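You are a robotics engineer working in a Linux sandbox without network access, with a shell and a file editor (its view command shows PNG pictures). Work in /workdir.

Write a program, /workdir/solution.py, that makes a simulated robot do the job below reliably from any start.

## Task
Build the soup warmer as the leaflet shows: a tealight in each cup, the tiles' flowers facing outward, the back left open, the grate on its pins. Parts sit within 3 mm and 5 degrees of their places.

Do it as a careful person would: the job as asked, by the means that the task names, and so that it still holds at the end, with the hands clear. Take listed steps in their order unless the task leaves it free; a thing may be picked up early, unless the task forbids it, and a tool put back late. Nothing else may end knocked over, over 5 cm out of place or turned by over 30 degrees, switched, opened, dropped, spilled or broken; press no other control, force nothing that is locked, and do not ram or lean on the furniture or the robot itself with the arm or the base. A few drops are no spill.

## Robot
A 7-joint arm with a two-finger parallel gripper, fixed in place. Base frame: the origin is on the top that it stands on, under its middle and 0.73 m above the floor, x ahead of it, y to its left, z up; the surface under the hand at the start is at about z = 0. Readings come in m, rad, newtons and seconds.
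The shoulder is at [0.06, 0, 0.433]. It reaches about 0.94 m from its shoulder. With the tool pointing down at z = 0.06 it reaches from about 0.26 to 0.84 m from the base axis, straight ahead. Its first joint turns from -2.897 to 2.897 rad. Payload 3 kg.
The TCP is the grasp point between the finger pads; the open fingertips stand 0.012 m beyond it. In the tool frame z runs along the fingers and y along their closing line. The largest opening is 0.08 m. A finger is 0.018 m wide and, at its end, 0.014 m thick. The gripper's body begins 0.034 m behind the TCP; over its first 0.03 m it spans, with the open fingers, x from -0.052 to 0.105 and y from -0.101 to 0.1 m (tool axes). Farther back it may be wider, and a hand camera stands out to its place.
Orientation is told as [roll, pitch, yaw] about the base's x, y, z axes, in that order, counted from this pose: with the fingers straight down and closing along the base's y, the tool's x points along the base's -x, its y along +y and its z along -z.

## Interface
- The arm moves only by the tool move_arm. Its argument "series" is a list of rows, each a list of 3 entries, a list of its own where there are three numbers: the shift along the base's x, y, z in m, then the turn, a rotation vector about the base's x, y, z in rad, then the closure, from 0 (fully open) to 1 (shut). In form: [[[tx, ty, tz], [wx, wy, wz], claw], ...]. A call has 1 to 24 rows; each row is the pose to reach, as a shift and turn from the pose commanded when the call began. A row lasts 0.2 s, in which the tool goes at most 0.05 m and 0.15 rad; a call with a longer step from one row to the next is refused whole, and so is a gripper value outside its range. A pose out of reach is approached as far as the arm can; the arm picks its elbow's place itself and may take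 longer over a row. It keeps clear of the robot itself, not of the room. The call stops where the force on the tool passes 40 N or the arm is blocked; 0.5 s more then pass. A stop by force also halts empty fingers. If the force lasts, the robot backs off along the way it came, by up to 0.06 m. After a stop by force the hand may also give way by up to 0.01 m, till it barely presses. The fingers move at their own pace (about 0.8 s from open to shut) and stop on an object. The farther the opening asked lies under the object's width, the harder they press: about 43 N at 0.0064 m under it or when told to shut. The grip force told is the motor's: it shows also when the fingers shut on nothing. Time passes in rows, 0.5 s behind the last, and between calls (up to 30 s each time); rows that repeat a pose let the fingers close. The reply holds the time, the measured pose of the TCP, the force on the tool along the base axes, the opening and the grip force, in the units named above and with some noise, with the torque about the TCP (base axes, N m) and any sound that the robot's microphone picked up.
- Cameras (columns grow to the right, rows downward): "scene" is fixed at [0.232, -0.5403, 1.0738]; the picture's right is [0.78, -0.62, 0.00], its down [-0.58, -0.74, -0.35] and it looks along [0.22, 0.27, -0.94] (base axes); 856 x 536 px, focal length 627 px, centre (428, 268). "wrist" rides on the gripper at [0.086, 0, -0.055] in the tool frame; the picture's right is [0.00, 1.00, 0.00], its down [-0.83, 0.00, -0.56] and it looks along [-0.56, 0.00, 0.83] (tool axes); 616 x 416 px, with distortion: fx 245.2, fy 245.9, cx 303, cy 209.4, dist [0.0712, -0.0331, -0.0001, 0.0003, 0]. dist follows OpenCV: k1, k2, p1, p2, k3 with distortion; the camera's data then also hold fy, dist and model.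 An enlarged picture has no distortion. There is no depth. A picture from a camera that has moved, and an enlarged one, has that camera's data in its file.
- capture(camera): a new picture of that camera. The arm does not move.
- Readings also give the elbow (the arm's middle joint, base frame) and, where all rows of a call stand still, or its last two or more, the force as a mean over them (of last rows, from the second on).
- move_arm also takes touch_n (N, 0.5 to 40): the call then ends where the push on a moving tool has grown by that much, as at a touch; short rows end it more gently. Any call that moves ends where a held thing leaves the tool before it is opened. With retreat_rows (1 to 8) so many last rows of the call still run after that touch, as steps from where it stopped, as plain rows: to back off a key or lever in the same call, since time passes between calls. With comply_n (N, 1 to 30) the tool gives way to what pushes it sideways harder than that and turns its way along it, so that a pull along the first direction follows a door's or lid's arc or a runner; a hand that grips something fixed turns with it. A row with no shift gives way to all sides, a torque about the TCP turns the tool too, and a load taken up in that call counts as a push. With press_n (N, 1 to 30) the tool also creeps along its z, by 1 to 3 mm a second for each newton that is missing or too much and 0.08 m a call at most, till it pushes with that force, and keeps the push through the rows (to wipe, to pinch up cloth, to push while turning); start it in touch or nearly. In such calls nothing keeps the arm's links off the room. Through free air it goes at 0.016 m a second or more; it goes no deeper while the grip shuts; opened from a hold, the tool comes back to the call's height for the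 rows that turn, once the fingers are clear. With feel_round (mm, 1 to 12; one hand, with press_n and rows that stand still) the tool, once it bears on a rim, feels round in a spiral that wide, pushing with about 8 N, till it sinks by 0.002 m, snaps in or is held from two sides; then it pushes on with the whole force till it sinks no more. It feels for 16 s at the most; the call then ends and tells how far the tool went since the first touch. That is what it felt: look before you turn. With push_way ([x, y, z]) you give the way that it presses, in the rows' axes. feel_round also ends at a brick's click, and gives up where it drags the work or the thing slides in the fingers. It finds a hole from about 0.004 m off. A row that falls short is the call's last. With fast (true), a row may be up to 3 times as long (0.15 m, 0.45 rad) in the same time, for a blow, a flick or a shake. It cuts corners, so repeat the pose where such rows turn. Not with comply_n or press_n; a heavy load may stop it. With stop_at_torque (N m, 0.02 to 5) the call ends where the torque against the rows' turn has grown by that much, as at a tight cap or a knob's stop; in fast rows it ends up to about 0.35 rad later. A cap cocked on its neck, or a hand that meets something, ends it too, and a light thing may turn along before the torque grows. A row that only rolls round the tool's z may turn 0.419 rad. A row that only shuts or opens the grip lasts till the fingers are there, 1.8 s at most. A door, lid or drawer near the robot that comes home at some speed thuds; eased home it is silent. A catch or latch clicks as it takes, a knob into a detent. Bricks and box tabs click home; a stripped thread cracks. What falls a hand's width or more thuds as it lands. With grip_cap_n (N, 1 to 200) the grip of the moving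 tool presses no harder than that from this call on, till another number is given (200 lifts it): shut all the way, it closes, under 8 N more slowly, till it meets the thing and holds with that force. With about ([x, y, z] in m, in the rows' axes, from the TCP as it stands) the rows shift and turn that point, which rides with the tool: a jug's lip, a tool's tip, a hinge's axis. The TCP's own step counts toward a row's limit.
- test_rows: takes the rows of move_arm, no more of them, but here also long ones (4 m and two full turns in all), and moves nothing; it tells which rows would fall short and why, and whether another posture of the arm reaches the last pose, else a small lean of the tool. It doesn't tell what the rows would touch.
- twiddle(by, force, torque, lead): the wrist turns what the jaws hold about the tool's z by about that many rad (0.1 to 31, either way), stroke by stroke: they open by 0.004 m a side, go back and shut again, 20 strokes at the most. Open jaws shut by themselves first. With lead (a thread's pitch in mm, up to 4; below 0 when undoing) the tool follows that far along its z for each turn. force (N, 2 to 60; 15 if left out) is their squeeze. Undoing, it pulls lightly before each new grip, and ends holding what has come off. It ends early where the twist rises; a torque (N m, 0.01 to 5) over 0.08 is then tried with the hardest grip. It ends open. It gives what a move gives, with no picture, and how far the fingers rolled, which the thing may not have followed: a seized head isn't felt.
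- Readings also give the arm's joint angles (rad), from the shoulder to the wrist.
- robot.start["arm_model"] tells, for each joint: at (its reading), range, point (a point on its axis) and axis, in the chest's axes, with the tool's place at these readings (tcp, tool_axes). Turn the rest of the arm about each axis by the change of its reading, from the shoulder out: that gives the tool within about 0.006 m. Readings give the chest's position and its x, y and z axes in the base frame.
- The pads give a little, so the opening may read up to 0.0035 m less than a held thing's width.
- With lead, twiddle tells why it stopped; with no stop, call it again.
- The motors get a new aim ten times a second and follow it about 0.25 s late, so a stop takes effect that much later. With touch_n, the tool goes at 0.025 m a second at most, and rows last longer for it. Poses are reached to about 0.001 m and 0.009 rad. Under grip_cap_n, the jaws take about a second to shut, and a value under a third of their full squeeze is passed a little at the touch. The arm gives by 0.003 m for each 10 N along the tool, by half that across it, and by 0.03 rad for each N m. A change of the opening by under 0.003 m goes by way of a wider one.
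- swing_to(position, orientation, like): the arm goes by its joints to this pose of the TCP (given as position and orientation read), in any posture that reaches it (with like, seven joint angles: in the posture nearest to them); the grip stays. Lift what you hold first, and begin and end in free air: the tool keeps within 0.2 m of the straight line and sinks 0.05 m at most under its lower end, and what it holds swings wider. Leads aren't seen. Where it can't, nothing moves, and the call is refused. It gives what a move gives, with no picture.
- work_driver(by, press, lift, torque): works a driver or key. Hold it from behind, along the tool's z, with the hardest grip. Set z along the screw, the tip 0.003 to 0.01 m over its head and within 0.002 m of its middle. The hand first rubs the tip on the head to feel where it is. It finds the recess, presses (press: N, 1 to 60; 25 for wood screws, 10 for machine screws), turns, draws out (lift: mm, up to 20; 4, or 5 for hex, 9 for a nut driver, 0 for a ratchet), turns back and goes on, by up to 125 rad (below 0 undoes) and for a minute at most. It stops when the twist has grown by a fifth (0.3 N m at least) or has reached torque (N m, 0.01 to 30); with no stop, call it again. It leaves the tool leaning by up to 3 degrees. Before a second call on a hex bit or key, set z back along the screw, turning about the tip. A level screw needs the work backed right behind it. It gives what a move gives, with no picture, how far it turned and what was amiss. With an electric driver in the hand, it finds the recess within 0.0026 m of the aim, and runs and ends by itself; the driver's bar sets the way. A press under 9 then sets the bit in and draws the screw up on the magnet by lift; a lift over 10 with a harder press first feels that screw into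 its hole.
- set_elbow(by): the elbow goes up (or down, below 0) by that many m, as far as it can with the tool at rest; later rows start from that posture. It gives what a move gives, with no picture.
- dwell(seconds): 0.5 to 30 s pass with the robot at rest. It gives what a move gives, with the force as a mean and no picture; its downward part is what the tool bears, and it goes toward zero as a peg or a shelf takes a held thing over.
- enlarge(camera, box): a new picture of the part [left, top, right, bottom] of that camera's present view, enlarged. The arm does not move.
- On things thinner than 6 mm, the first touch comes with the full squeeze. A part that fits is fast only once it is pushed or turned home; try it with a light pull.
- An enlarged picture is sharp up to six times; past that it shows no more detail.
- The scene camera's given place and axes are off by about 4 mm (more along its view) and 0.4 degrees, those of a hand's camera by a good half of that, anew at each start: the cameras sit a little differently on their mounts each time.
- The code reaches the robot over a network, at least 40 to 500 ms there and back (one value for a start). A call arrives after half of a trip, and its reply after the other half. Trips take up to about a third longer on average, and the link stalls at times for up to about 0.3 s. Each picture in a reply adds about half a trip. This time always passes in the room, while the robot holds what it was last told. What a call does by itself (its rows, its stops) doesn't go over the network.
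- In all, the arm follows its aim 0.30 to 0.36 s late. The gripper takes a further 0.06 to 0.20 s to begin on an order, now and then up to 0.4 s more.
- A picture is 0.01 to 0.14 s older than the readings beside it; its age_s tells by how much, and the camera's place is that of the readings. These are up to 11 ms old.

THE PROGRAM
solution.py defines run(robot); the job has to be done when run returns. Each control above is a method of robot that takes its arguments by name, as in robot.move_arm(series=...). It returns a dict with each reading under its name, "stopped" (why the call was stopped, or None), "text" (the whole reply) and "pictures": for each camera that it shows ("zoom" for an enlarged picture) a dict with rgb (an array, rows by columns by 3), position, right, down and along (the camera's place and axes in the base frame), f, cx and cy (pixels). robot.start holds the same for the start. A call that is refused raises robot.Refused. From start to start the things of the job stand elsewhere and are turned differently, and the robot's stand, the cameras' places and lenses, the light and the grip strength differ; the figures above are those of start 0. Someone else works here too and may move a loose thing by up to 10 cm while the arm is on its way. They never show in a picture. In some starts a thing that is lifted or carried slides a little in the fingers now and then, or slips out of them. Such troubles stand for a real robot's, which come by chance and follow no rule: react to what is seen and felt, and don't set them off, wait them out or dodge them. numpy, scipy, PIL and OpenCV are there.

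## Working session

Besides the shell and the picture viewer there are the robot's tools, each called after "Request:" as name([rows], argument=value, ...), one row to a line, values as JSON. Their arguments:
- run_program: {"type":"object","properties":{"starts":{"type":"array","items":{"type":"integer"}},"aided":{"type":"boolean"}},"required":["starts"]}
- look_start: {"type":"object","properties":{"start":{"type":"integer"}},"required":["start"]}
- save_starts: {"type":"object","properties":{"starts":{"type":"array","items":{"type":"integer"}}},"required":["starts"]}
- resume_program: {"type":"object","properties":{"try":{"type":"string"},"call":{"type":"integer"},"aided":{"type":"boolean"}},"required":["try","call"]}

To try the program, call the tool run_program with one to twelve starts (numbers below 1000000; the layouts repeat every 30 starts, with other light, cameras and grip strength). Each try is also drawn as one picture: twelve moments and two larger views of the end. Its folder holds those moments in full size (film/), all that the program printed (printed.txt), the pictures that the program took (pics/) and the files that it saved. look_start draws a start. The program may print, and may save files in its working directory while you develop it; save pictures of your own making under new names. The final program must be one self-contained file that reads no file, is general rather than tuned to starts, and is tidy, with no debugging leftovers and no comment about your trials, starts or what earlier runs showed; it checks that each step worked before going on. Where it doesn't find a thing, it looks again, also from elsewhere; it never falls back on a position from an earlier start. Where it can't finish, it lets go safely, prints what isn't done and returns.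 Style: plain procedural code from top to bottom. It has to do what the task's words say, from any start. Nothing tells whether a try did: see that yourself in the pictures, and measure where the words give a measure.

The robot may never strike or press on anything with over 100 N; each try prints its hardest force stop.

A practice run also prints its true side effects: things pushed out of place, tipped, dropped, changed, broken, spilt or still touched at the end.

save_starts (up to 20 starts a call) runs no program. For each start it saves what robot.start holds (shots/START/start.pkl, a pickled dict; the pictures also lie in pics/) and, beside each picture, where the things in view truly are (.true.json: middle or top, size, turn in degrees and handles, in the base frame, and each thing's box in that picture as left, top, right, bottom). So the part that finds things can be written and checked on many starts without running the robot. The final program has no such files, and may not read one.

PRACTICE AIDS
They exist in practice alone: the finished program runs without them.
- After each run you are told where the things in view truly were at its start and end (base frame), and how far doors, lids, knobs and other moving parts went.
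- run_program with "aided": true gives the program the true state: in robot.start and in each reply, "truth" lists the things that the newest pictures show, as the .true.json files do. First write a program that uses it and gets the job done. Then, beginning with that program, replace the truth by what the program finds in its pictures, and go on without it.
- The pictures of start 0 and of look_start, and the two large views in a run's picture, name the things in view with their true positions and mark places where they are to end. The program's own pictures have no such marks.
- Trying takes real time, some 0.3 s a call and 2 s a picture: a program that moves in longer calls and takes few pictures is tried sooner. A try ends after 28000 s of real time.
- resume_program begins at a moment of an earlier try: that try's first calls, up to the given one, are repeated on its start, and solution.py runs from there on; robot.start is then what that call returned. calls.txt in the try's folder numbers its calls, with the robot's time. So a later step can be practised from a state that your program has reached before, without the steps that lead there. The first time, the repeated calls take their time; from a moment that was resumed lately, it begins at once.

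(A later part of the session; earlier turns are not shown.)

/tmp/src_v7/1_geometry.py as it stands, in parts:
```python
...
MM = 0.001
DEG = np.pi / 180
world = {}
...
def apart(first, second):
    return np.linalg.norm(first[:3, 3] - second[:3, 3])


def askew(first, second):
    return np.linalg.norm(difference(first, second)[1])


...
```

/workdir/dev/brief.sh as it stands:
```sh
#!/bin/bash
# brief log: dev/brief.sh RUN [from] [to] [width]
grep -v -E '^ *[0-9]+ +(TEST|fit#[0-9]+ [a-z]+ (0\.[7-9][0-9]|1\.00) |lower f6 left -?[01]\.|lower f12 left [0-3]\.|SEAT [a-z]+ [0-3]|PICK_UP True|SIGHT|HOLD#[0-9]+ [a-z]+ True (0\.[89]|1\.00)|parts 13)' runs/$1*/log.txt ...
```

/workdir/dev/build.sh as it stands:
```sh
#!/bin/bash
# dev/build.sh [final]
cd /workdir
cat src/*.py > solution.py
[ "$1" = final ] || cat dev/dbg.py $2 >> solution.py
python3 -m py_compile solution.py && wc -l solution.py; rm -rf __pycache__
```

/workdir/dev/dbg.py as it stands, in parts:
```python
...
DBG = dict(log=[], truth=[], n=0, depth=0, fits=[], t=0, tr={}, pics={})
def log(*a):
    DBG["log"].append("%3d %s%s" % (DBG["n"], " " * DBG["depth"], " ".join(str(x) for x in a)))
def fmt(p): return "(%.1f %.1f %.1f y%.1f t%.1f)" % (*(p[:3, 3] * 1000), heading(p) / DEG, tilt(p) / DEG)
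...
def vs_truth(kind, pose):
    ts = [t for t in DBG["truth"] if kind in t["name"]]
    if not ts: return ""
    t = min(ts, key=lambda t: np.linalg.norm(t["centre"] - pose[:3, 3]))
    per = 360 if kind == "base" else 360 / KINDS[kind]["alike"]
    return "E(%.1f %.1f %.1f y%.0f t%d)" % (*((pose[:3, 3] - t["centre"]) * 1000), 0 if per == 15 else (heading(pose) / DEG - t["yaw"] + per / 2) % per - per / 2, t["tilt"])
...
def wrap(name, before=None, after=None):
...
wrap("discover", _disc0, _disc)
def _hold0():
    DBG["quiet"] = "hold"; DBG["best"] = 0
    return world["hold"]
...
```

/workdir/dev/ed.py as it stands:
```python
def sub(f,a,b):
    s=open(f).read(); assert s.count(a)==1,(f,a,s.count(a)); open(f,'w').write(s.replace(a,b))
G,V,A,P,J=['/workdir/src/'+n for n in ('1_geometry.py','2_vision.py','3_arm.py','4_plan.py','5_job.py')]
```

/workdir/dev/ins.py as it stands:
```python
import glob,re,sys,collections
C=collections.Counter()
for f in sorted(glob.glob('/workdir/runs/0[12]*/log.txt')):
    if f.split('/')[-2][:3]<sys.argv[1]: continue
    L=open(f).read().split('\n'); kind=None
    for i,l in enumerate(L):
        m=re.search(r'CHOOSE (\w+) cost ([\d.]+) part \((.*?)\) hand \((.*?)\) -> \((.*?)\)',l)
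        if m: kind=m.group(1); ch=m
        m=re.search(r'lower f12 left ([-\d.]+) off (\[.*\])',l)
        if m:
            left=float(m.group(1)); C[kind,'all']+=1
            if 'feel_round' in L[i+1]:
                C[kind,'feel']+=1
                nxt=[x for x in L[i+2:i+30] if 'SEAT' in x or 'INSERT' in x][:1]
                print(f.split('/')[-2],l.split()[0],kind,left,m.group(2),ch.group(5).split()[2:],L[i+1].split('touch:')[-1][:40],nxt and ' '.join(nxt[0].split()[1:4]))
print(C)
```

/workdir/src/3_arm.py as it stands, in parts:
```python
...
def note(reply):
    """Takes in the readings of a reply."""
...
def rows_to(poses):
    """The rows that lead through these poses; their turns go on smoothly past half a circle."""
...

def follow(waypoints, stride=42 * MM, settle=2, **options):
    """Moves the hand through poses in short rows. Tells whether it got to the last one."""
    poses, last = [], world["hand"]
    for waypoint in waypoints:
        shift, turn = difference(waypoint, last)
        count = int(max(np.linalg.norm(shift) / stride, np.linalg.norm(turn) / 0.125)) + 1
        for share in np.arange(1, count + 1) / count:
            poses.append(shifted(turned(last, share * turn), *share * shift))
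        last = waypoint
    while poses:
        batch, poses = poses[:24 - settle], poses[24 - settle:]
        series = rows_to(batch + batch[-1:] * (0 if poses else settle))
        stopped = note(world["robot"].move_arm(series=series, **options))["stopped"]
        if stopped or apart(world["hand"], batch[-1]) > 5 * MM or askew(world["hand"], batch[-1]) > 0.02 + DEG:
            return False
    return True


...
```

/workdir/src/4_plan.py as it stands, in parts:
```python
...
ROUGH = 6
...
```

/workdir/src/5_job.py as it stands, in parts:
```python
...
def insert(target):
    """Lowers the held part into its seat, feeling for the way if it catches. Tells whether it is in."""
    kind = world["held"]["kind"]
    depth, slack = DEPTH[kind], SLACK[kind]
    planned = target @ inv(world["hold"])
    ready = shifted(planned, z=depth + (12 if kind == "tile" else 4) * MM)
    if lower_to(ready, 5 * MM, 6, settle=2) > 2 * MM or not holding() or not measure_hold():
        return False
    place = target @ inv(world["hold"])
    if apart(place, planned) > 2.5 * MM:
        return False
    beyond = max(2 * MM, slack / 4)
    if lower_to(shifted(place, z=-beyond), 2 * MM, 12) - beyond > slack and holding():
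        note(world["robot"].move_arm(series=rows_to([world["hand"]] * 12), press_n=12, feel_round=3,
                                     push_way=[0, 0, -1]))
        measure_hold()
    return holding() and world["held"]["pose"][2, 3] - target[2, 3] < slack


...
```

View /workdir/v/a.png

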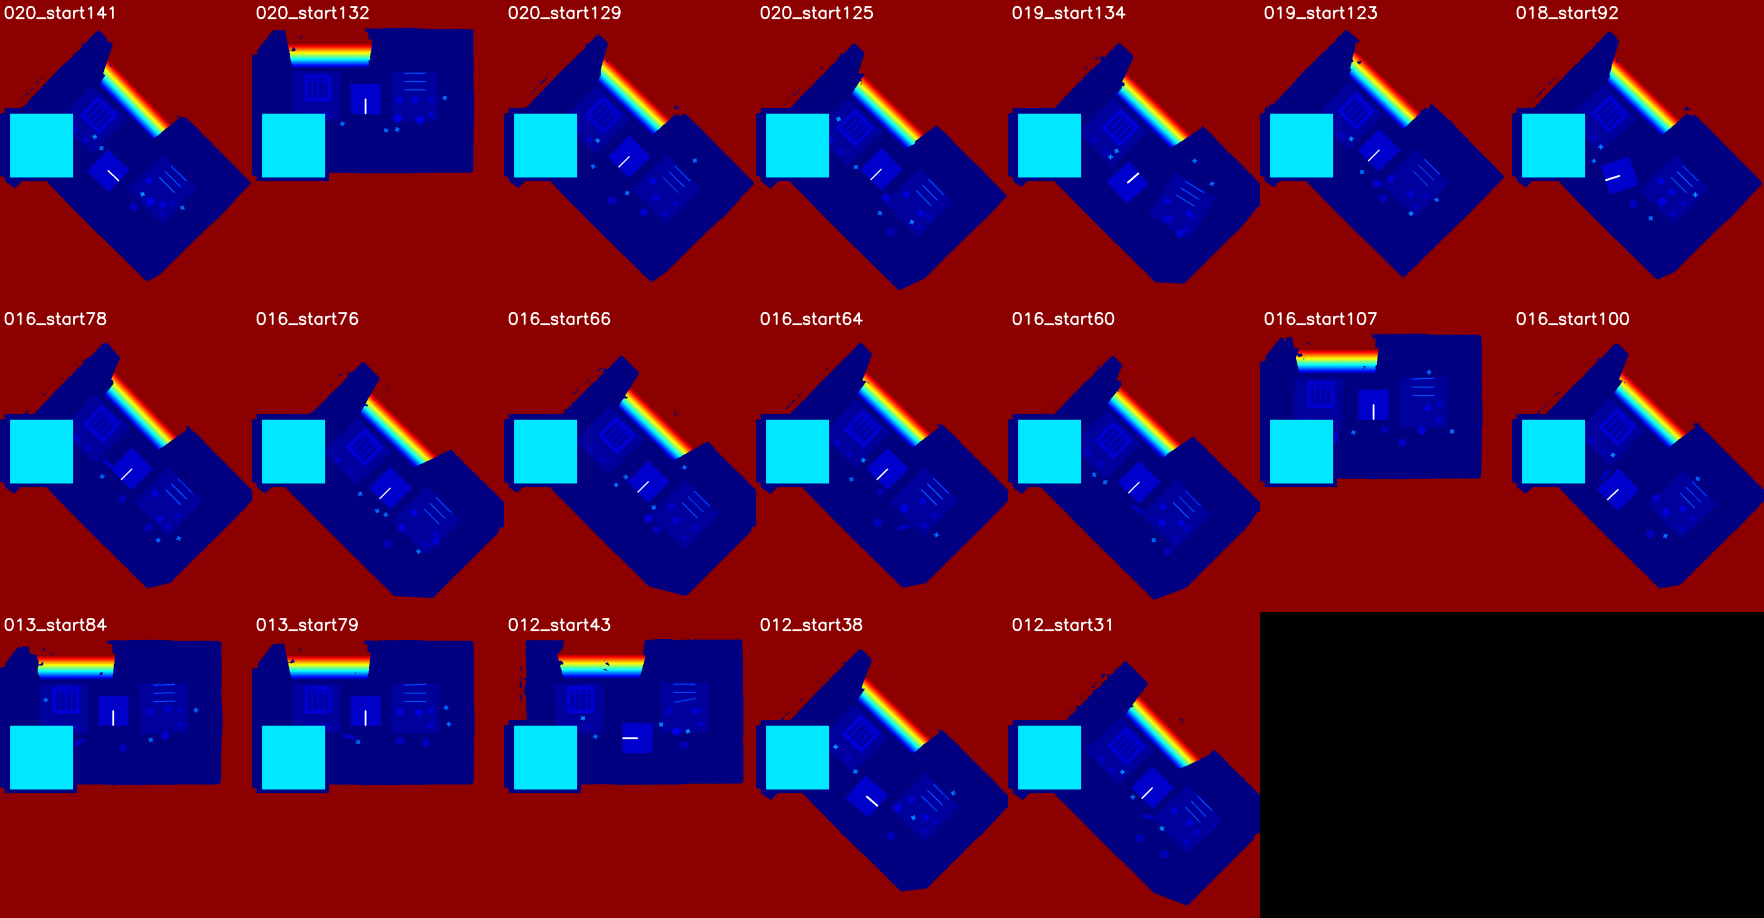

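```bash
cd /workdir; python3 - <<'E'
exec(open('/workdir/dev/ed.py').read())
sub(A,'''def follow(waypoints''','''def move(poses, **options):
    """One call of rows through these poses. Tells whether it ran to its end."""
    try:
        return not note(world["robot"].move_arm(series=rows_to(poses), **options))["stopped"]
    except world["robot"].Refused:
        return False


def follow(waypoints''')
sub(A,'''        series = rows_to(batch + batch[-1:] * (0 if poses else settle))
        stopped = note(world["robot"].move_arm(series=series, **options))["stopped"]
        if stopped or apart(world["hand"], batch[-1]) > 5 * MM or askew(world["hand"], batch[-1]) > 0.02 + DEG:
            return False
''','''        if not move(batch + batch[-1:] * (0 if poses else settle), **options):
            return False
        if apart(world["hand"], batch[-1]) > 5 * MM or askew(world["hand"], batch[-1]) > 2.2 * DEG:
            return False
''')
sub(J,'''        note(world["robot"].move_arm(series=rows_to([world["hand"]] * 12), press_n=12, feel_round=3,
                                     push_way=[0, 0, -1]))
''','''        move([world["hand"]] * 12, press_n=12, feel_round=3, push_way=[0, 0, -1])
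''')
sub('/workdir/dev/dbg.py','''def _hold0():''','''def _loc0(*a):
    q = DBG.get("quiet"); DBG["quiet"] = True; return q
def _loc(r, s, part, *a):
    DBG["quiet"] = s
    if not s: log("LOCATE", part["kind"], "%.2f" % r[1], fmt(r[0]), vs_truth(part["kind"], r[0]))
wrap("locate", _loc0, _loc)
def _hold0():''')
E
dev/build.sh
```

```text
1844 solution.py
```

Request:
run_program(starts=[157,161,165,170,172,173,175,176,177,178,179,160], aided=true)

```text
start 157: the program ran to its end; ended at 620 s after 278 calls; force stops 0; side effects: none; picture: runs/021_start157/film.png
truly, at the start (base frame, m): warmer base middle [0.461, 0.187, 0.011], turned -176.0 degrees; candle cup middle [0.721, 0.076, 0.009], turned -110.0 degrees; tealight middle [0.67, 0.295, 0.016], turned 0.0 degrees; candle cup middle [0.772, 0.232, 0.017], turned -80.0 degrees; tealight middle [0.811, 0.308, 0.016], turned 138.0 degrees; grooved post middle [0.667, 0.203, 0.045], turned -114.0 degrees; grooved post middle [0.659, 0.13, 0.037], turned -30.0 degrees; grooved post middle [0.293, 0.195, 0.045], turned -2.0 degrees; grooved post middle [0.115, 0.326, 0.045], turned -77.0 degrees; flowered tile middle [0.755, 0.351, 0.033], turned 0.0 degrees; flowered tile middle [0.755, 0.397, 0.033], turned 0.0 degrees; flowered tile middle [0.755, 0.443, 0.033], turned 0.0 degrees; pot grate middle [0.215, 0.36, 0.021], turned 0.0 degrees; leaflet middle [0.292, 0.568, 0.133], turned 0.0 degrees; parts board middle [0.205, 0.315, 0.011], turned 0.0 degrees
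truly, at the end (base frame, m): warmer base middle [0.461, 0.187, 0.011], turned -176.0 degrees; candle cup middle [0.488, 0.188, 0.026], turned -93.0 degrees; tealight middle [0.432, 0.184, 0.035], turned 5.0 degrees; candle cup middle [0.433, 0.184, 0.026], turned -75.0 degrees; tealight middle [0.488, 0.189, 0.035], turned 90.0 degrees; grooved post middle [0.522, 0.255, 0.048], turned -86.0 degrees; grooved post middle [0.392, 0.247, 0.048], turned 4.0 degrees; grooved post middle [0.401, 0.117, 0.048], turned 4.0 degrees; grooved post middle [0.53, 0.126, 0.048], turned -176.0 degrees; flowered tile middle [0.397, 0.181, 0.047], turned -86.0 degrees; flowered tile middle [0.525, 0.19, 0.047], turned 94.0 degrees; flowered tile middle [0.457, 0.251, 0.047], turned -176.0 degrees; pot grate middle [0.46, 0.186, 0.081], turned 4.0 degrees; parts board middle [0.205, 0.315, 0.011], turned 0.0 degrees; parts board middle [0.755, 0.313, 0.011], turned 0.0 degrees; leaflet middle [0.292, 0.568, 0.133], turned 0.0 degrees

start 161: the program ran to its end; ended at 447 s after 229 calls; force stops 1, the hardest at 40 N; side effects: none; picture: runs/021_start161/film.png
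truly, at the start (base frame, m): warmer base middle [0.38, 0.3, 0.011], turned 0.0 degrees; candle cup middle [0.524, 0.197, 0.017], turned 141.0 degrees; tealight middle [0.57, 0.295, 0.016], turned 0.0 degrees; candle cup middle [0.696, 0.184, 0.017], turned -90.0 degrees; tealight middle [0.696, 0.309, 0.016], turned -29.0 degrees; grooved post middle [0.675, 0.133, 0.037], turned -60.0 degrees; grooved post middle [0.698, 0.516, 0.037], turned 18.0 degrees; grooved post middle [0.208, 0.242, 0.045], turned -24.0 degrees; flowered tile middle [0.655, 0.351, 0.033], turned 0.0 degrees; flowered tile middle [0.655, 0.397, 0.033], turned 0.0 degrees; flowered tile middle [0.655, 0.443, 0.033], turned 0.0 degrees; pot grate middle [0.115, 0.36, 0.021], turned 0.0 degrees
truly, at the end (base frame, m): warmer base middle [0.38, 0.3, 0.011], turned 0.0 degrees; candle cup middle [0.408, 0.299, 0.026], turned 157.0 degrees; tealight middle [0.352, 0.299, 0.035], turned 19.0 degrees; candle cup middle [0.352, 0.3, 0.026], turned -104.0 degrees; tealight middle [0.408, 0.3, 0.035], turned -10.0 degrees; grooved post middle [0.315, 0.365, 0.048], turned 0.0 degrees; grooved post middle [0.445, 0.235, 0.048], turned -90.0 degrees; grooved post middle [0.445, 0.365, 0.048], turned 0.0 degrees; grooved post middle [0.315, 0.235, 0.048], turned 1.0 degrees; flowered tile middle [0.444, 0.3, 0.047], turned 90.0 degrees; flowered tile middle [0.314, 0.299, 0.047], turned -90.0 degrees; flowered tile middle [0.38, 0.234, 0.047], turned 0.0 degrees; pot grate middle [0.38, 0.299, 0.081], turned 0.0 degrees; parts board middle [0.105, 0.315, 0.011], turned 0.0 degrees; parts board middle [0.655, 0.315, 0.011], turned 0.0 degrees; leaflet middle [0.18, 0.572, 0.133], turned 0.0 degrees

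start 165: the program ran to its end; ended at 542 s after 237 calls; force stops 0; side effects: none; picture: runs/021_start165/film.png
truly, at the start (base frame, m): warmer base middle [0.481, -0.127, 0.011], turned -45.0 degrees; candle cup middle [0.521, -0.328, 0.017], turned 59.0 degrees; tealight middle [0.612, -0.265, 0.016], turned -45.0 degrees; candle cup middle [0.573, -0.479, 0.009], turned -65.0 degrees; tealight middle [0.672, -0.349, 0.016], turned 137.0 degrees; grooved post middle [0.798, -0.364, 0.045], turned -111.0 degrees; grooved post middle [0.557, -0.407, 0.037], turned 120.0 degrees; grooved post middle [0.311, -0.157, 0.037], turned 31.0 degrees; grooved post middle [0.292, -0.197, 0.037], turned 12.0 degrees; flowered tile middle [0.711, -0.285, 0.033], turned -45.0 degrees; flowered tile middle [0.744, -0.253, 0.033], turned -45.0 degrees; flowered tile middle [0.776, -0.22, 0.033], turned -45.0 degrees; pot grate middle [0.334, 0.103, 0.021], turned -45.0 degrees; parts board middle [0.686, -0.311, 0.011], turned -45.0 degrees
truly, at the end (base frame, m): warmer base middle [0.481, -0.127, 0.011], turned -45.0 degrees; candle cup middle [0.501, -0.147, 0.026], turned 34.0 degrees; tealight middle [0.462, -0.107, 0.035], turned -34.0 degrees; candle cup middle [0.461, -0.107, 0.026], turned -32.0 degrees; tealight middle [0.501, -0.148, 0.035], turned -172.0 degrees; grooved post middle [0.573, -0.127, 0.048], turned -134.0 degrees; grooved post middle [0.481, -0.219, 0.048], turned 135.0 degrees; grooved post middle [0.388, -0.127, 0.048], turned 45.0 degrees; grooved post middle [0.481, -0.035, 0.048], turned 45.0 degrees; flowered tile middle [0.436, -0.174, 0.047], turned -45.0 degrees; flowered tile middle [0.527, -0.174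, 0.047], turned 45.0 degrees; flowered tile middle [0.434, -0.082, 0.047], turned -135.0 degrees; pot grate middle [0.48, -0.127, 0.081], turned -45.0 degrees; parts board middle [0.685, -0.312, 0.011], turned -45.0 degrees; leaflet middle [0.531, 0.206, 0.133], turned -45.0 degrees; parts board middle [0.295, 0.078, 0.011], turned -45.0 degrees

start 170: the program ran to its end; ended at 637 s after 311 calls; force stops 0; side effects: none; picture: runs/021_start170/film.png
truly, at the start (base frame, m): warmer base middle [0.35, 0.173, 0.011], turned -1.0 degrees; candle cup middle [0.508, 0.201, 0.014], turned 11.0 degrees; tealight middle [0.57, 0.295, 0.016], turned 0.0 degrees; candle cup middle [0.613, 0.108, 0.009], turned 48.0 degrees; tealight middle [0.648, 0.263, 0.016], turned 71.0 degrees; grooved post middle [0.543, 0.122, 0.037], turned -21.0 degrees; grooved post middle [0.778, 0.435, 0.045], turned -109.0 degrees; grooved post middle [0.233, 0.142, 0.037], turned 31.0 degrees; grooved post middle [0.207, 0.211, 0.045], turned -161.0 degrees; flowered tile middle [0.655, 0.351, 0.033], turned 0.0 degrees; flowered tile middle [0.655, 0.397, 0.033], turned 0.0 degrees; flowered tile middle [0.655, 0.443, 0.033], turned 0.0 degrees; pot grate middle [0.115, 0.36, 0.021], turned 0.0 degrees; parts board middle [0.655, 0.315, 0.011], turned 0.0 degrees; parts board middle [0.105, 0.315, 0.011], turned 0.0 degrees
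truly, at the end (base frame, m): warmer base middle [0.35, 0.173, 0.011], turned -1.0 degrees; candle cup middle [0.322, 0.174, 0.026], turned 160.0 degrees; tealight middle [0.323, 0.174, 0.035], turned 103.0 degrees; candle cup middle [0.377, 0.173, 0.026], turned 77.0 degrees; tealight middle [0.377, 0.174, 0.035], turned 77.0 degrees; grooved post middle [0.417, 0.237, 0.048], turned 0.0 degrees; grooved post middle [0.283, 0.11, 0.048], turned 88.0 degrees; grooved post middle [0.287, 0.24, 0.048], turned -1.0 degrees; grooved post middle [0.413, 0.106, 0.048], turned 179.0 degrees; flowered tile middle [0.415, 0.172, 0.047], turned 89.0 degrees; flowered tile middle [0.285, 0.175, 0.047], turned -91.0 degrees; pot grate middle [0.35, 0.173, 0.081], turned -2.0 degrees; parts board middle [0.105, 0.315, 0.011], turned 0.0 degrees; parts board middle [0.655, 0.315, 0.011], turned 0.0 degrees

start 172: the program ran to its end; ended at 558 s after 234 calls; force stops 0; side effects: none; picture: runs/021_start172/film.png
truly, at the start (base frame, m): warmer base middle [0.38, 0.3, 0.011], turned 0.0 degrees; candle cup middle [0.548, 0.2, 0.017], turned 116.0 degrees; tealight middle [0.57, 0.295, 0.016], turned 0.0 degrees; candle cup middle [0.667, 0.097, 0.009], turned 119.0 degrees; tealight middle [0.671, 0.297, 0.016], turned -138.0 degrees; grooved post middle [0.816, 0.338, 0.037], turned 167.0 degrees; grooved post middle [0.802, 0.227, 0.037], turned 157.0 degrees; grooved post middle [0.329, 0.125, 0.037], turned 148.0 degrees; grooved post middle [0.259, 0.138, 0.037], turned -93.0 degrees; flowered tile middle [0.655, 0.351, 0.033], turned 0.0 degrees; flowered tile middle [0.655, 0.397, 0.033], turned 0.0 degrees; flowered tile middle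 [0.655, 0.443, 0.033], turned 0.0 degrees; pot grate middle [0.121, 0.356, 0.021], turned -3.0 degrees; parts board middle [0.109, 0.312, 0.011], turned -3.0 degrees; leaflet middle [0.18, 0.572, 0.133], turned 0.0 degrees; parts board middle [0.655, 0.315, 0.011], turned 0.0 degrees
truly, at the end (base frame, m): warmer base middle [0.38, 0.299, 0.011], turned 0.0 degrees; candle cup middle [0.352, 0.299, 0.026], turned 131.0 degrees; tealight middle [0.407, 0.3, 0.035], turned 13.0 degrees; candle cup middle [0.407, 0.299, 0.026], turned 149.0 degrees; tealight middle [0.352, 0.3, 0.035], turned -92.0 degrees; grooved post middle [0.444, 0.234, 0.048], turned 89.0 degrees; grooved post middle [0.445, 0.364, 0.048], turned 180.0 degrees; grooved post middle [0.315, 0.365, 0.048], turned 180.0 degrees; grooved post middle [0.314, 0.234, 0.048], turned -92.0 degrees; flowered tile middle [0.445, 0.299, 0.047], turned 90.0 degrees; flowered tile middle [0.314, 0.3, 0.047], turned -90.0 degrees; flowered tile middle [0.38, 0.234, 0.047], turned 0.0 degrees; pot grate middle [0.38, 0.3, 0.081], turned 0.0 degrees; parts board middle [0.109, 0.312, 0.011], turned -3.0 degrees; leaflet middle [0.18, 0.572, 0.133], turned 0.0 degrees; parts board middle [0.655, 0.317, 0.011], turned 0.0 degrees

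start 173: the program ran to its end; ended at 716 s after 302 calls; force stops 0; side effects: none; picture: runs/021_start173/film.png
truly, at the start (base frame, m): warmer base middle [0.334, -0.197, 0.011], turned -6.0 degrees; candle cup middle [0.535, -0.289, 0.017], turned -47.0 degrees; tealight middle [0.59, -0.238, 0.016], turned -47.0 degrees; candle cup middle [0.487, -0.449, 0.009], turned 6.0 degrees; tealight middle [0.646, -0.362, 0.016], turned -10.0 degrees; grooved post middle [0.631, -0.455, 0.045], turned 172.0 degrees; grooved post middle [0.572, -0.367, 0.045], turned 160.0 degrees; grooved post middle [0.21, -0.083, 0.037], turned 10.0 degrees; grooved post middle [0.255, -0.051, 0.045], turned -109.0 degrees; flowered tile middle [0.689, -0.262, 0.033], turned -47.0 degrees; flowered tile middle [0.722, -0.23, 0.033], turned -47.0 degrees; flowered tile middle [0.756, -0.199, 0.033], turned -47.0 degrees; pot grate middle [0.3, 0.138, 0.021], turned -45.0 degrees; parts board middle [0.662, -0.286, 0.011], turned -47.0 degrees
truly, at the end (base frame, m): warmer base middle [0.334, -0.197, 0.011], turned -6.0 degrees; candle cup middle [0.306, -0.195, 0.026], turned -125.0 degrees; tealight middle [0.363, -0.201, 0.035], turned -50.0 degrees; candle cup middle [0.362, -0.201, 0.026], turned 25.0 degrees; tealight middle [0.307, -0.194, 0.035], turned -79.0 degrees; grooved post middle [0.393, -0.268, 0.048], turned 174.0 degrees; grooved post middle [0.405, -0.139, 0.048], turned 175.0 degrees; grooved post middle [0.276, -0.126, 0.048], turned -6.0 degrees; grooved post middle [0.263, -0.255, 0.048], turned 174.0 degrees; flowered tile middle [0.328, -0.262, 0.047], turned -6.0 degrees; flowered tile middle [0.399, -0.204, 0.047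], turned 84.0 degrees; flowered tile middle [0.27, -0.191, 0.047], turned -96.0 degrees; pot grate middle [0.335, -0.197, 0.081], turned -6.0 degrees; parts board middle [0.262, 0.113, 0.011], turned -45.0 degrees; parts board middle [0.661, -0.288, 0.011], turned -47.0 degrees

start 175: the program ran to its end; ended at 481 s after 242 calls; force stops 0; side effects: none; picture: runs/021_start175/film.png
truly, at the start (base frame, m): warmer base middle [0.445, -0.021, 0.011], turned -45.0 degrees; candle cup middle [0.313, -0.291, 0.009], turned 67.0 degrees; tealight middle [0.576, -0.159, 0.016], turned -45.0 degrees; candle cup middle [0.585, -0.383, 0.009], turned 109.0 degrees; tealight middle [0.636, -0.219, 0.016], turned -45.0 degrees; grooved post middle [0.671, -0.248, 0.045], turned 38.0 degrees; grooved post middle [0.815, -0.083, 0.037], turned 106.0 degrees; grooved post middle [0.244, 0.054, 0.045], turned -110.0 degrees; grooved post middle [0.364, -0.142, 0.037], turned -99.0 degrees; flowered tile middle [0.676, -0.179, 0.033], turned -45.0 degrees; flowered tile middle [0.709, -0.147, 0.033], turned -45.0 degrees; flowered tile middle [0.741, -0.114, 0.033], turned -45.0 degrees; pot grate middle [0.277, 0.235, 0.021], turned -45.0 degrees; leaflet middle [0.496, 0.313, 0.133], turned -45.0 degrees; parts board middle [0.239, 0.21, 0.011], turned -45.0 degrees
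truly, at the end (base frame, m): warmer base middle [0.445, -0.021, 0.011], turned -45.0 degrees; candle cup middle [0.465, -0.041, 0.026], turned 113.0 degrees; tealight middle [0.465, -0.04, 0.035], turned -38.0 degrees; candle cup middle [0.425, -0.002, 0.026], turned 161.0 degrees; tealight middle [0.426, -0.003, 0.035], turned 62.0 degrees; grooved post middle [0.446, -0.113, 0.048], turned 45.0 degrees; grooved post middle [0.445, 0.07, 0.048], turned 135.0 degrees; grooved post middle [0.354, -0.022, 0.048], turned -134.0 degrees; grooved post middle [0.537, -0.021, 0.048], turned -45.0 degrees; flowered tile middle [0.492, -0.066, 0.047], turned 45.0 degrees; flowered tile middle [0.4, -0.067, 0.047], turned -45.0 degrees; flowered tile middle [0.399, 0.024, 0.047], turned -135.0 degrees; pot grate middle [0.445, -0.021, 0.081], turned -45.0 degrees; leaflet middle [0.496, 0.313, 0.133], turned -45.0 degrees; parts board middle [0.651, -0.205, 0.011], turned -45.0 degrees; parts board middle [0.239, 0.21, 0.011], turned -45.0 degrees

start 176: the program ran to its end; ended at 703 s after 307 calls; force stops 0; side effects: none; picture: runs/021_start176/film.png
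truly, at the start (base frame, m): warmer base middle [0.41, -0.056, 0.011], turned -45.0 degrees; candle cup middle [0.488, -0.247, 0.017], turned -45.0 degrees; tealight middle [0.541, -0.194, 0.016], turned -45.0 degrees; candle cup middle [0.456, -0.327, 0.009], turned -130.0 degrees; tealight middle [0.601, -0.254, 0.016], turned -45.0 degrees; grooved post middle [0.384, -0.232, 0.037], turned -105.0 degrees; grooved post middle [0.781, -0.232, 0.045], turned 76.0 degrees; grooved post middle [0.219, -0.071, 0.037], turned -70.0 degrees; grooved post middle [0.176, -0.022, 0.037], turned -104.0 degrees; flowered tile middle [0.641, -0.215, 0.033], turned -45.0 degrees; flowered tile middle [0.673, -0.182, 0.033], turned -45.0 degrees; flowered tile middle [0.706, -0.15, 0.033], turned -45.0 degrees; pot grate middle [0.265, 0.173, 0.021], turned -45.0 degrees; leaflet middle [0.451, 0.289, 0.133], turned -44.0 degrees; parts board middle [0.615, -0.24, 0.011], turned -45.0 degrees; parts board middle [0.226, 0.149, 0.011], turned -45.0 degrees
truly, at the end (base frame, m): warmer base middle [0.41, -0.056, 0.011], turned -45.0 degrees; candle cup middle [0.43, -0.076, 0.026], turned -27.0 degrees; tealight middle [0.39, -0.037, 0.035], turned 62.0 degrees; candle cup middle [0.39, -0.036, 0.026], turned -60.0 degrees; tealight middle [0.43, -0.077, 0.035], turned -31.0 degrees; grooved post middle [0.502, -0.057, 0.048], turned -45.0 degrees; grooved post middle [0.41, -0.148, 0.048], turned 45.0 degrees; grooved post middle [0.318, -0.056, 0.048], turned -45.0 degrees; grooved post middle [0.41, 0.036, 0.048], turned 45.0 degrees; flowered tile middle [0.456, -0.103, 0.047], turned 45.0 degrees; flowered tile middle [0.365, -0.103, 0.047], turned -45.0 degrees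; flowered tile middle [0.364, -0.01, 0.047], turned -135.0 degrees; pot grate middle [0.41, -0.057, 0.081], turned -45.0 degrees; parts board middle [0.226, 0.149, 0.011], turned -45.0 degrees; parts board middle [0.615, -0.24, 0.011], turned -45.0 degrees; leaflet middle [0.451, 0.289, 0.133], turned -44.0 degrees

start 177: the program ran to its end; ended at 515 s after 244 calls; force stops 0; side effects: none; picture: runs/021_start177/film.png
truly, at the start (base frame, m): warmer base middle [0.481, -0.127, 0.011], turned -45.0 degrees; candle cup middle [0.559, -0.318, 0.017], turned -45.0 degrees; tealight middle [0.612, -0.265, 0.016], turned -45.0 degrees; candle cup middle [0.402, -0.364, 0.009], turned 0.0 degrees; tealight middle [0.672, -0.325, 0.016], turned -45.0 degrees; grooved post middle [0.709, -0.417, 0.045], turned -105.0 degrees; grooved post middle [0.634, -0.366, 0.045], turned -130.0 degrees; grooved post middle [0.281, -0.09, 0.045], turned -24.0 degrees; grooved post middle [0.318, -0.114, 0.037], turned 40.0 degrees; flowered tile middle [0.711, -0.285, 0.033], turned -45.0 degrees; flowered tile middle [0.744, -0.253, 0.033], turned -45.0 degrees; flowered tile middle [0.776, -0.22, 0.033], turned -45.0 degrees; pot grate middle [0.336, 0.103, 0.021], turned -45.0 degrees
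truly, at the end (base frame, m): warmer base middle [0.481, -0.127, 0.011], turned -45.0 degrees; candle cup middle [0.462, -0.107, 0.026], turned -32.0 degrees; tealight middle [0.501, -0.147, 0.035], turned -41.0 degrees; candle cup middle [0.5, -0.147, 0.026], turned 28.0 degrees; tealight middle [0.462, -0.106, 0.035], turned 6.0 degrees; grooved post middle [0.481, -0.035, 0.048], turned -45.0 degrees; grooved post middle [0.481, -0.219, 0.048], turned -134.0 degrees; grooved post middle [0.573, -0.126, 0.048], turned -45.0 degrees; grooved post middle [0.389, -0.127, 0.048], turned 45.0 degrees; flowered tile middle [0.436, -0.173, 0.047], turned -45.0 degrees; flowered tile middle [0.527, -0.172, 0.047], turned 45.0 degrees; flowered tile middle [0.435, -0.08, 0.047], turned -135.0 degrees; pot grate middle [0.482, -0.127, 0.081], turned -45.0 degrees; parts board middle [0.297, 0.078, 0.011], turned -45.0 degrees; parts board middle [0.684, -0.313, 0.011], turned -45.0 degrees; leaflet middle [0.522, 0.219, 0.133], turned -45.0 degrees

start 178: the program ran to its end; ended at 692 s after 320 calls; force stops 0; side effects: none; picture: runs/021_start178/film.png
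truly, at the start (base frame, m): warmer base middle [0.48, 0.3, 0.011], turned 0.0 degrees; candle cup middle [0.607, 0.133, 0.015], turned -129.0 degrees; tealight middle [0.648, 0.265, 0.016], turned 4.0 degrees; candle cup middle [0.796, 0.168, 0.017], turned -69.0 degrees; tealight middle [0.739, 0.29, 0.016], turned -86.0 degrees; grooved post middle [0.863, 0.188, 0.045], turned -138.0 degrees; grooved post middle [0.686, 0.221, 0.045], turned -128.0 degrees; grooved post middle [0.327, 0.189, 0.037], turned 48.0 degrees; grooved post middle [0.407, 0.157, 0.037], turned 63.0 degrees; flowered tile middle [0.729, 0.327, 0.033], turned 4.0 degrees; flowered tile middle [0.726, 0.373, 0.033], turned 4.0 degrees; flowered tile middle [0.723, 0.418, 0.033], turned 4.0 degrees; pot grate middle [0.179, 0.357, 0.021], turned 3.0 degrees
truly, at the end (base frame, m): warmer base middle [0.479, 0.299, 0.011], turned 0.0 degrees; candle cup middle [0.507, 0.299, 0.026], turned -113.0 degrees; tealight middle [0.508, 0.299, 0.035], turned 4.0 degrees; candle cup middle [0.451, 0.299, 0.026], turned 21.0 degrees; tealight middle [0.452, 0.299, 0.035], turned -23.0 degrees; grooved post middle [0.414, 0.233, 0.048], turned -89.0 degrees; grooved post middle [0.414, 0.363, 0.048], turned -89.0 degrees; grooved post middle [0.545, 0.234, 0.048], turned -1.0 degrees; grooved post middle [0.544, 0.364, 0.048], turned 90.0 degrees; flowered tile middle [0.398, 0.229, 0.058], turned 1.0 degrees; flowered tile middle [0.479, 0.234, 0.047], turned 0.0 degrees; flowered tile middle [0.545, 0.299, 0.047], turned 90.0 degrees; pot grate middle [0.179, 0.357, 0.021], turned 3.0 degrees
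Not done: 1 of 3 tiles are not in place.
Not done: 1 of 1 grates are not in place.

start 179: the program ran to its end; ended at 602 s after 288 calls; force stops 0; side effects: none; picture: runs/021_start179/film.png
truly, at the start (base frame, m): warmer base middle [0.41, -0.057, 0.011], turned -45.0 degrees; candle cup middle [0.388, -0.375, 0.009], turned -113.0 degrees; tealight middle [0.541, -0.194, 0.016], turned -45.0 degrees; candle cup middle [0.655, -0.354, 0.017], turned 23.0 degrees; tealight middle [0.601, -0.255, 0.016], turned -45.0 degrees; grooved post middle [0.767, -0.313, 0.037], turned -14.0 degrees; grooved post middle [0.523, -0.368, 0.037], turned 47.0 degrees; grooved post middle [0.226, -0.019, 0.045], turned 134.0 degrees; grooved post middle [0.264, -0.139, 0.037], turned 92.0 degrees; flowered tile middle [0.641, -0.215, 0.033], turned -45.0 degrees; flowered tile middle [0.673, -0.182, 0.033], turned -45.0 degrees; flowered tile middle [0.706, -0.15, 0.033], turned -45.0 degrees; pot grate middle [0.265, 0.173, 0.021], turned -45.0 degrees; leaflet middle [0.461, 0.277, 0.133], turned -45.0 degrees; parts board middle [0.226, 0.148, 0.011], turned -45.0 degrees
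truly, at the end (base frame, m): warmer base middle [0.41, -0.057, 0.011], turned -45.0 degrees; candle cup middle [0.431, -0.077, 0.026], turned -79.0 degrees; tealight middle [0.431, -0.076, 0.035], turned -35.0 degrees; candle cup middle [0.39, -0.037, 0.026], turned 118.0 degrees; tealight middle [0.39, -0.037, 0.035], turned 52.0 degrees; grooved post middle [0.411, -0.149, 0.048], turned -45.0 degrees; grooved post middle [0.502, -0.057, 0.048], turned 46.0 degrees; grooved post middle [0.318, -0.056, 0.048], turned 135.0 degrees; grooved post middle [0.41, 0.035, 0.048], turned 135.0 degrees; flowered tile middle [0.457, -0.103, 0.047], turned 45.0 degrees; flowered tile middle [0.366, -0.103, 0.047], turned -45.0 degrees; flowered tile middle [0.364, -0.01, 0.047], turned -135.0 degrees; pot grate middle [0.41, -0.057, 0.081], turned -45.0 degrees; parts board middle [0.226, 0.148, 0.011], turned -45.0 degrees; leaflet middle [0.461, 0.277, 0.133], turned -45.0 degrees; parts board middle [0.615, -0.24, 0.011], turned -45.0 degrees

start 160: the program ran to its end; ended at 1983 s after 1102 calls; force stops 1, the hardest at 40 N; side effects: none; picture: runs/021_start160/film.png
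truly, at the start (base frame, m): warmer base middle [0.339, -0.172, 0.011], turned -47.0 degrees; candle cup middle [0.604, -0.298, 0.017], turned -179.0 degrees; tealight middle [0.547, -0.219, 0.016], turned 130.0 degrees; candle cup middle [0.515, -0.417, 0.009], turned -76.0 degrees; tealight middle [0.7, -0.279, 0.016], turned -10.0 degrees; grooved post middle [0.601, -0.429, 0.037], turned -101.0 degrees; grooved post middle [0.781, -0.111, 0.037], turned 163.0 degrees; grooved post middle [0.31, 0.021, 0.045], turned 146.0 degrees; grooved post middle [0.266, -0.091, 0.01], turned 144.0 degrees; flowered tile middle [0.723, -0.232, 0.033], turned -46.0 degrees; flowered tile middle [0.756, -0.199, 0.033], turned -46.0 degrees; flowered tile middle [0.789, -0.167, 0.033], turned -46.0 degrees; pot grate middle [0.335, 0.176, 0.021], turned -43.0 degrees; parts board middle [0.697, -0.257, 0.011], turned -46.0 degrees; parts board middle [0.297, 0.15, 0.011], turned -43.0 degrees
truly, at the end (base frame, m): warmer base middle [0.339, -0.172, 0.011], turned -47.0 degrees; candle cup middle [0.357, -0.192, 0.026], turned -176.0 degrees; tealight middle [0.357, -0.192, 0.035], turned 129.0 degrees; candle cup middle [0.319, -0.151, 0.026], turned 16.0 degrees; tealight middle [0.32, -0.152, 0.035], turned 75.0 degrees; grooved post middle [0.336, -0.264, 0.048], turned -137.0 degrees; grooved post middle [0.342, -0.08, 0.048], turned -137.0 degrees; grooved post middle [0.248, -0.169, 0.048], turned 133.0 degrees; grooved post middle [0.431, -0.174, 0.048], turned 43.0 degrees; flowered tile middle [0.384, -0.218, 0.047], turned 44.0 degrees; flowered tile middle [0.292, -0.216, 0.047], turned -47.0 degrees; flowered tile middle [0.535, -0.042, 0.025], turned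 -125.0 degrees; pot grate middle [0.335, 0.176, 0.021], turned -43.0 degrees; leaflet middle [0.531, 0.277, 0.133], turned -45.0 degrees; parts board middle [0.697, -0.257, 0.011], turned -46.0 degrees; parts board middle [0.297, 0.15, 0.011], turned -43.0 degrees
Not done: 1 of 3 tiles are not in place.
Not done: 1 of 1 grates are not in place.
```

```bash
cd /workdir; dev/brief.sh 021_start178 150 400 190 | grep -v 'fit#' | head -70
```

```text
160 MOVE {'touch_n': 12} z70.2 F [-0.3, -0.4, 0.8] gap 0.0197 stopped in row 11: touch
162 CHOOSE tile cost 0.2 part (727.1 373.7 33.0 y3.7 t0.1) hand (727.1 373.7 49.0 y3.7 t0.1) -> (479.9 233.6 63.0 y0.5 t0.0) 
178 MOVE {'touch_n': 12} z62.5 F [-3.3, -2.7, 10.1] gap 0.0036 
178 lower f12 left 4.2 off [-0.22 0.96] 0.2
180 CHOOSE tile cost 0.1 part (729.7 327.5 33.0 y3.7 t0.1) hand (729.7 327.5 49.0 y3.7 t0.1) -> (544.2 299.4 63.0 y90.4 t0.0) 
190 MOVE {} z141.9 F [0.7, 0.2, 0.8] gap 0.0 stopped: the held thing left the tool
190 POSTURE [ 0.46 1. -0.01 1.27 0. 0.86 0.4 ] [ 0.55 0.52 -0. 2.13 -0. 0.48 -1.02]
192 LOSE tile (543.7 299.2 142.4 y90.5 t0.3)
193 LOOK_AROUND [543.67 299.21]
197 DISCOVER tile [195, 197] ['(735.9 293.8 10.6 y-76.0 t89.9)E(2.9 0.8 0.6 y-80 t90)'] doubts []
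197 CHOOSE tile cost 15.7 part (735.9 293.8 10.6 y-76.0 t89.9) hand (734.6 293.8 23.2 y3.8 t11.5) -> (385.7 230.4 63.3 y-179.6 t65.0) SPOT
204 LOCATE tile 1.37 (734.4 293.4 10.1 y-74.7 t90.0) E(31.4 83.4 0.1 y-80 t90)
207 LOSE tile (734.4 293.4 10.2 y-87.0 t90.0)
207 PICK_UP False gap 15.1
207 LOOK_AROUND [734.37 293.41]
212 DISCOVER tile [210, 212] ['(702.9 210.2 11.5 y-166.9 t92.7)E(-0.1 0.2 1.5 y-172 t90)'] doubts []
212 CHOOSE tile cost 0.5 part (702.9 210.2 11.5 y-166.9 t92.7) hand (702.9 210.2 27.1 y-70.0 t0.0) -> (667.9 149.6 27.1 y-70.0 t0.0) SLIDE
220 MOVE {'touch_n': 3} z24.7 F [-0.5, -0.3, 0.5] gap 0.0001 stopped in row 11: touch
220 lower f3 left 11.0 off [ 0.45 -0.95] 0.2
221 MOVE {'press_n': 5, 'push_way': [0, 0, -1]} z24.6 F [0.1, 1.9, 4.5] gap 0.0001 mean force: [0.2, 1.93, 4.69]
222 LOSE tile (669.2 150.3 10.2 y179.3 t90.4)
222 LOOK_AROUND [669.22 150.33]
226 DISCOVER tile [224, 226] ['(669.1 151.2 10.2 y-77.9 t90.0)E(0.1 0.2 0.2 y-86 t90)'] doubts []
226 CHOOSE tile cost 13.4 part (669.1 151.2 10.2 y-77.9 t90.0) hand (670.6 151.4 22.8 y-172.5 t12.2) -> (385.7 230.4 63.3 y-179.6 t65.0) SPOT
235 SET_DOWN
240 MOVE {'touch_n': 4} z61.9 F [0.3, -0.8, 1.1] gap 0.0489 stopped in row 19: touch
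240 lower f4 left 14.0 off [-0.5 -1.78] 0.2
241 CHOOSE tile cost 5.3 part (397.2 228.7 58.4 y90.3 t89.9) hand (398.0 197.9 61.4 y-89.7 t64.7) -> (414.2 295.5 77.7 y90.4 t26.0) 
247 LOCATE tile 0.95 (397.7 230.0 58.4 y90.3 t90.5) E(-0.3 1.0 0.4 y89 t90)
247 LOSE tile (397.2 228.7 58.4 y90.3 t89.9)
247 PICK_UP False gap 30.0
247 LOOK_AROUND [397.16 228.66]
251 LOOK_AROUND [724.06 419.09]
255 LOCATE tile 1.54 (723.5 419.1 33.0 y3.6 t0.0) E(0.5 0.1 0.0 y-0 t0)
255 SURVEY
269 LOOK_AROUND [723.53 419.12]
273 LOCATE tile 1.54 (723.4 419.1 33.2 y3.7 t0.0) E(0.4 0.1 0.2 y-0 t0)
273 CHOOSE tile cost 0.1 part (723.4 419.1 33.2 y3.7 t0.0) hand (722.7 419.0 50.1 y3.7 t6.0) -> (544.2 298.7 63.9 y90.4 t6.0) 
289 MOVE {'touch_n': 12} z63.9 F [-0.4, -1.3, 1.0] gap 0.0039 stopped in row 13: touch
289 lower f12 left 5.0 off [ 0.2 -0.46] 0.2
291 CHOOSE tile None
291 SURVEY
305 CHOOSE tile None
305 SURVEY
319 CHOOSE tile None
320 END cpu 144 t 692
```

```bash
cd /workdir; for s in 157 161 165 170 172 173 175 176 177 179; do echo "== $s"; grep -E 'LOSE|INSERT|SET_DOWN|SPOT|SLIDE|SURVEY|INSPECT|REFUSED|failed|Trace|40 N|force stop|left the tool|thud' runs/021_start$s/log.txt | sed -E 's/ t[0-9]+ \[.*\]$//; s/ T \[[^]]*\]//; s/ +/ /g' | grep -v '^ *0 SURVEY' | cut -c1-130 | head -14; done
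```

```text
== 157
 35 INSERT False gap 44.5
 80 CHOOSE tealight cost 1.5 part (809.6 307.8 16.6 y5.2 t0.0) hand (814.4 309.5 38.7 y-160.0 t17.0) -> (746.8 291.4 38.7 y-160.0 
 87 LOSE tealight (743.5 290.1 16.1 y5.2 t0.2)
135 INSERT False gap 19.7
150 MOVE {} z161.1 F [-0.1, -0.2, 0.2] gap 0.0 stopped in row 5: the held thing left the tool
152 LOSE post (529.0 125.9 96.5 y-86.0 t0.2)
157 SURVEY
262 INSPECT [260, 262] po 1.74 c0.84 d0.3 | po 1.78 c0.85 d0.6 | po 1.79 c0.82 d0.7 | cu 0.82 c0.15 d1.8 | cu 0.89 c0.07 d1.6 | ti
== 161
 38 MOVE {} z34.3 F [-0.7, 0.2, 0.5] gap 0.0552 stops so far: 1, the hardest at 40 N / stopped in row 1: the force on the tool pas
 70 MOVE {'touch_n': 12} z47.4 F [-0.5, 0.2, 1.4] gap 0.0368 stops so far: 1, the hardest at 40 N / stopped in row 9: touch
 88 MOVE {'touch_n': 12} z48.9 F [-0.6, -0.1, 1.0] gap 0.037 stops so far: 1, the hardest at 40 N / stopped in row 9: touch
170 MOVE {'touch_n': 12} z64.5 F [-0.3, -0.3, 0.4] gap 0.0036 stops so far: 1, the hardest at 40 N / stopped in row 13: touch
188 MOVE {'touch_n': 12} z63.7 F [-0.5, -2.4, 9.7] gap 0.0036 stops so far: 1, the hardest at 40 N
207 MOVE {'touch_n': 12} z64.6 F [0.4, -0.6, -0.1] gap 0.0036 stops so far: 1, the hardest at 40 N / stopped in row 13: touch
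213 INSPECT [211, 213] po 1.80 c0.83 d1.1 | po 1.75 c0.81 d0.8 | po 1.84 c0.85 d0.8 | po 1.72 c0.86 d0.8 | cu 0.93 c0.14 d1.8 | cu
== 165
221 INSPECT [219, 221] po 1.77 c0.81 d1.3 | po 1.74 c0.83 d0.6 | cu 0.94 c0.15 d1.5 | cu 0.89 c0.08 d1.7 | ti 1.71 c0.74 d1.2 1.7/
== 170
 65 INSERT False gap 43.8
 68 SET_DOWN
 84 MOVE {} z122.7 F [0.1, 0.0, -0.2] gap 0.0001 stopped: the held thing left the tool
 85 LOSE cup (322.2 174.6 73.3 y118.4 t0.2)
152 INSERT False gap 19.7
208 INSERT False gap 27.1
214 SET_DOWN
294 INSPECT [292, 294] po 1.74 c0.84 d0.5 | po 1.75 c0.77 d0.6 | po 1.33 c0.72 d0.7 | po 1.73 c0.75 d1.0 | cu 0.87 c0.06 d1.1 | ti
== 172
218 INSPECT [216, 218] po 1.70 c0.83 d0.6 | po 1.83 c0.85 d0.8 | po 1.79 c0.85 d0.7 | po 1.76 c0.86 d0.6 | cu 0.96 c0.16 d1.1 | cu
== 173
215 INSPECT [213, 215] po 1.80 c0.80 d0.6 | po 1.76 c0.80 d0.6 | po 1.71 c0.71 d0.3 | po 1.81 c0.82 d0.8 | cu 0.75 c0.05 d1.0 | cu
221 LOSE grate (300.7 138.0 20.7 y135.0 t0.1)
277 SET_DOWN
== 175
 46 LOSE cup (584.9 -382.9 9.0 y3.4 t0.0)
226 INSPECT [224, 226] po 1.63 c0.80 d0.8 | po 1.82 c0.84 d0.6 | po 1.83 c0.84 d1.3 | po 1.56 c0.73 d0.9 | cu 0.88 c0.12 d1.5 | ti
== 176
114 MOVE {} z156.7 F [0.2, -0.3, -1.1] gap 0.0002 stopped in row 5: the held thing left the tool
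116 LOSE post (409.0 -148.7 100.0 y44.7 t0.2)
121 CHOOSE post cost 8.3 part (841.1 -256.9 22.6 y-18.5 t110.2) hand (825.5 -252.0 27.1 y161.5 t30.4) -> (376.9 -372.3 19.8 y94.5 
123 LOSE post (841.1 -256.9 22.6 y-18.5 t110.2)
229 INSPECT [227, 229] po 1.74 c0.78 d1.0 | po 1.68 c0.84 d0.6 | po 1.38 c0.75 d0.5 | cu 0.80 c0.04 d2.5 | cu 0.82 c0.05 d2.4 | ti
278 SET_DOWN
282 MOVE {'touch_n': 4} z26.0 F [0.3, 0.1, 0.3] gap 0.0 stopped in row 14: the held thing left the tool
282 LOSE grate (377.6 -385.9 10.5 y129.1 t0.3)
== 177
 79 INSERT False gap 36.6
228 INSPECT [226, 228] po 1.79 c0.84 d1.0 | po 1.76 c0.84 d1.1 | po 1.79 c0.79 d1.3 | po 1.80 c0.86 d1.0 | cu 0.99 c0.14 d2.1 | cu
== 179
216 INSPECT [214, 216] po 1.70 c0.82 d0.8 | po 1.73 c0.73 d1.0 | po 1.61 c0.76 d0.5 | po 1.36 c0.70 d0.6 | cu 0.85 c0.04 d1.1 | cu
265 SET_DOWN
```

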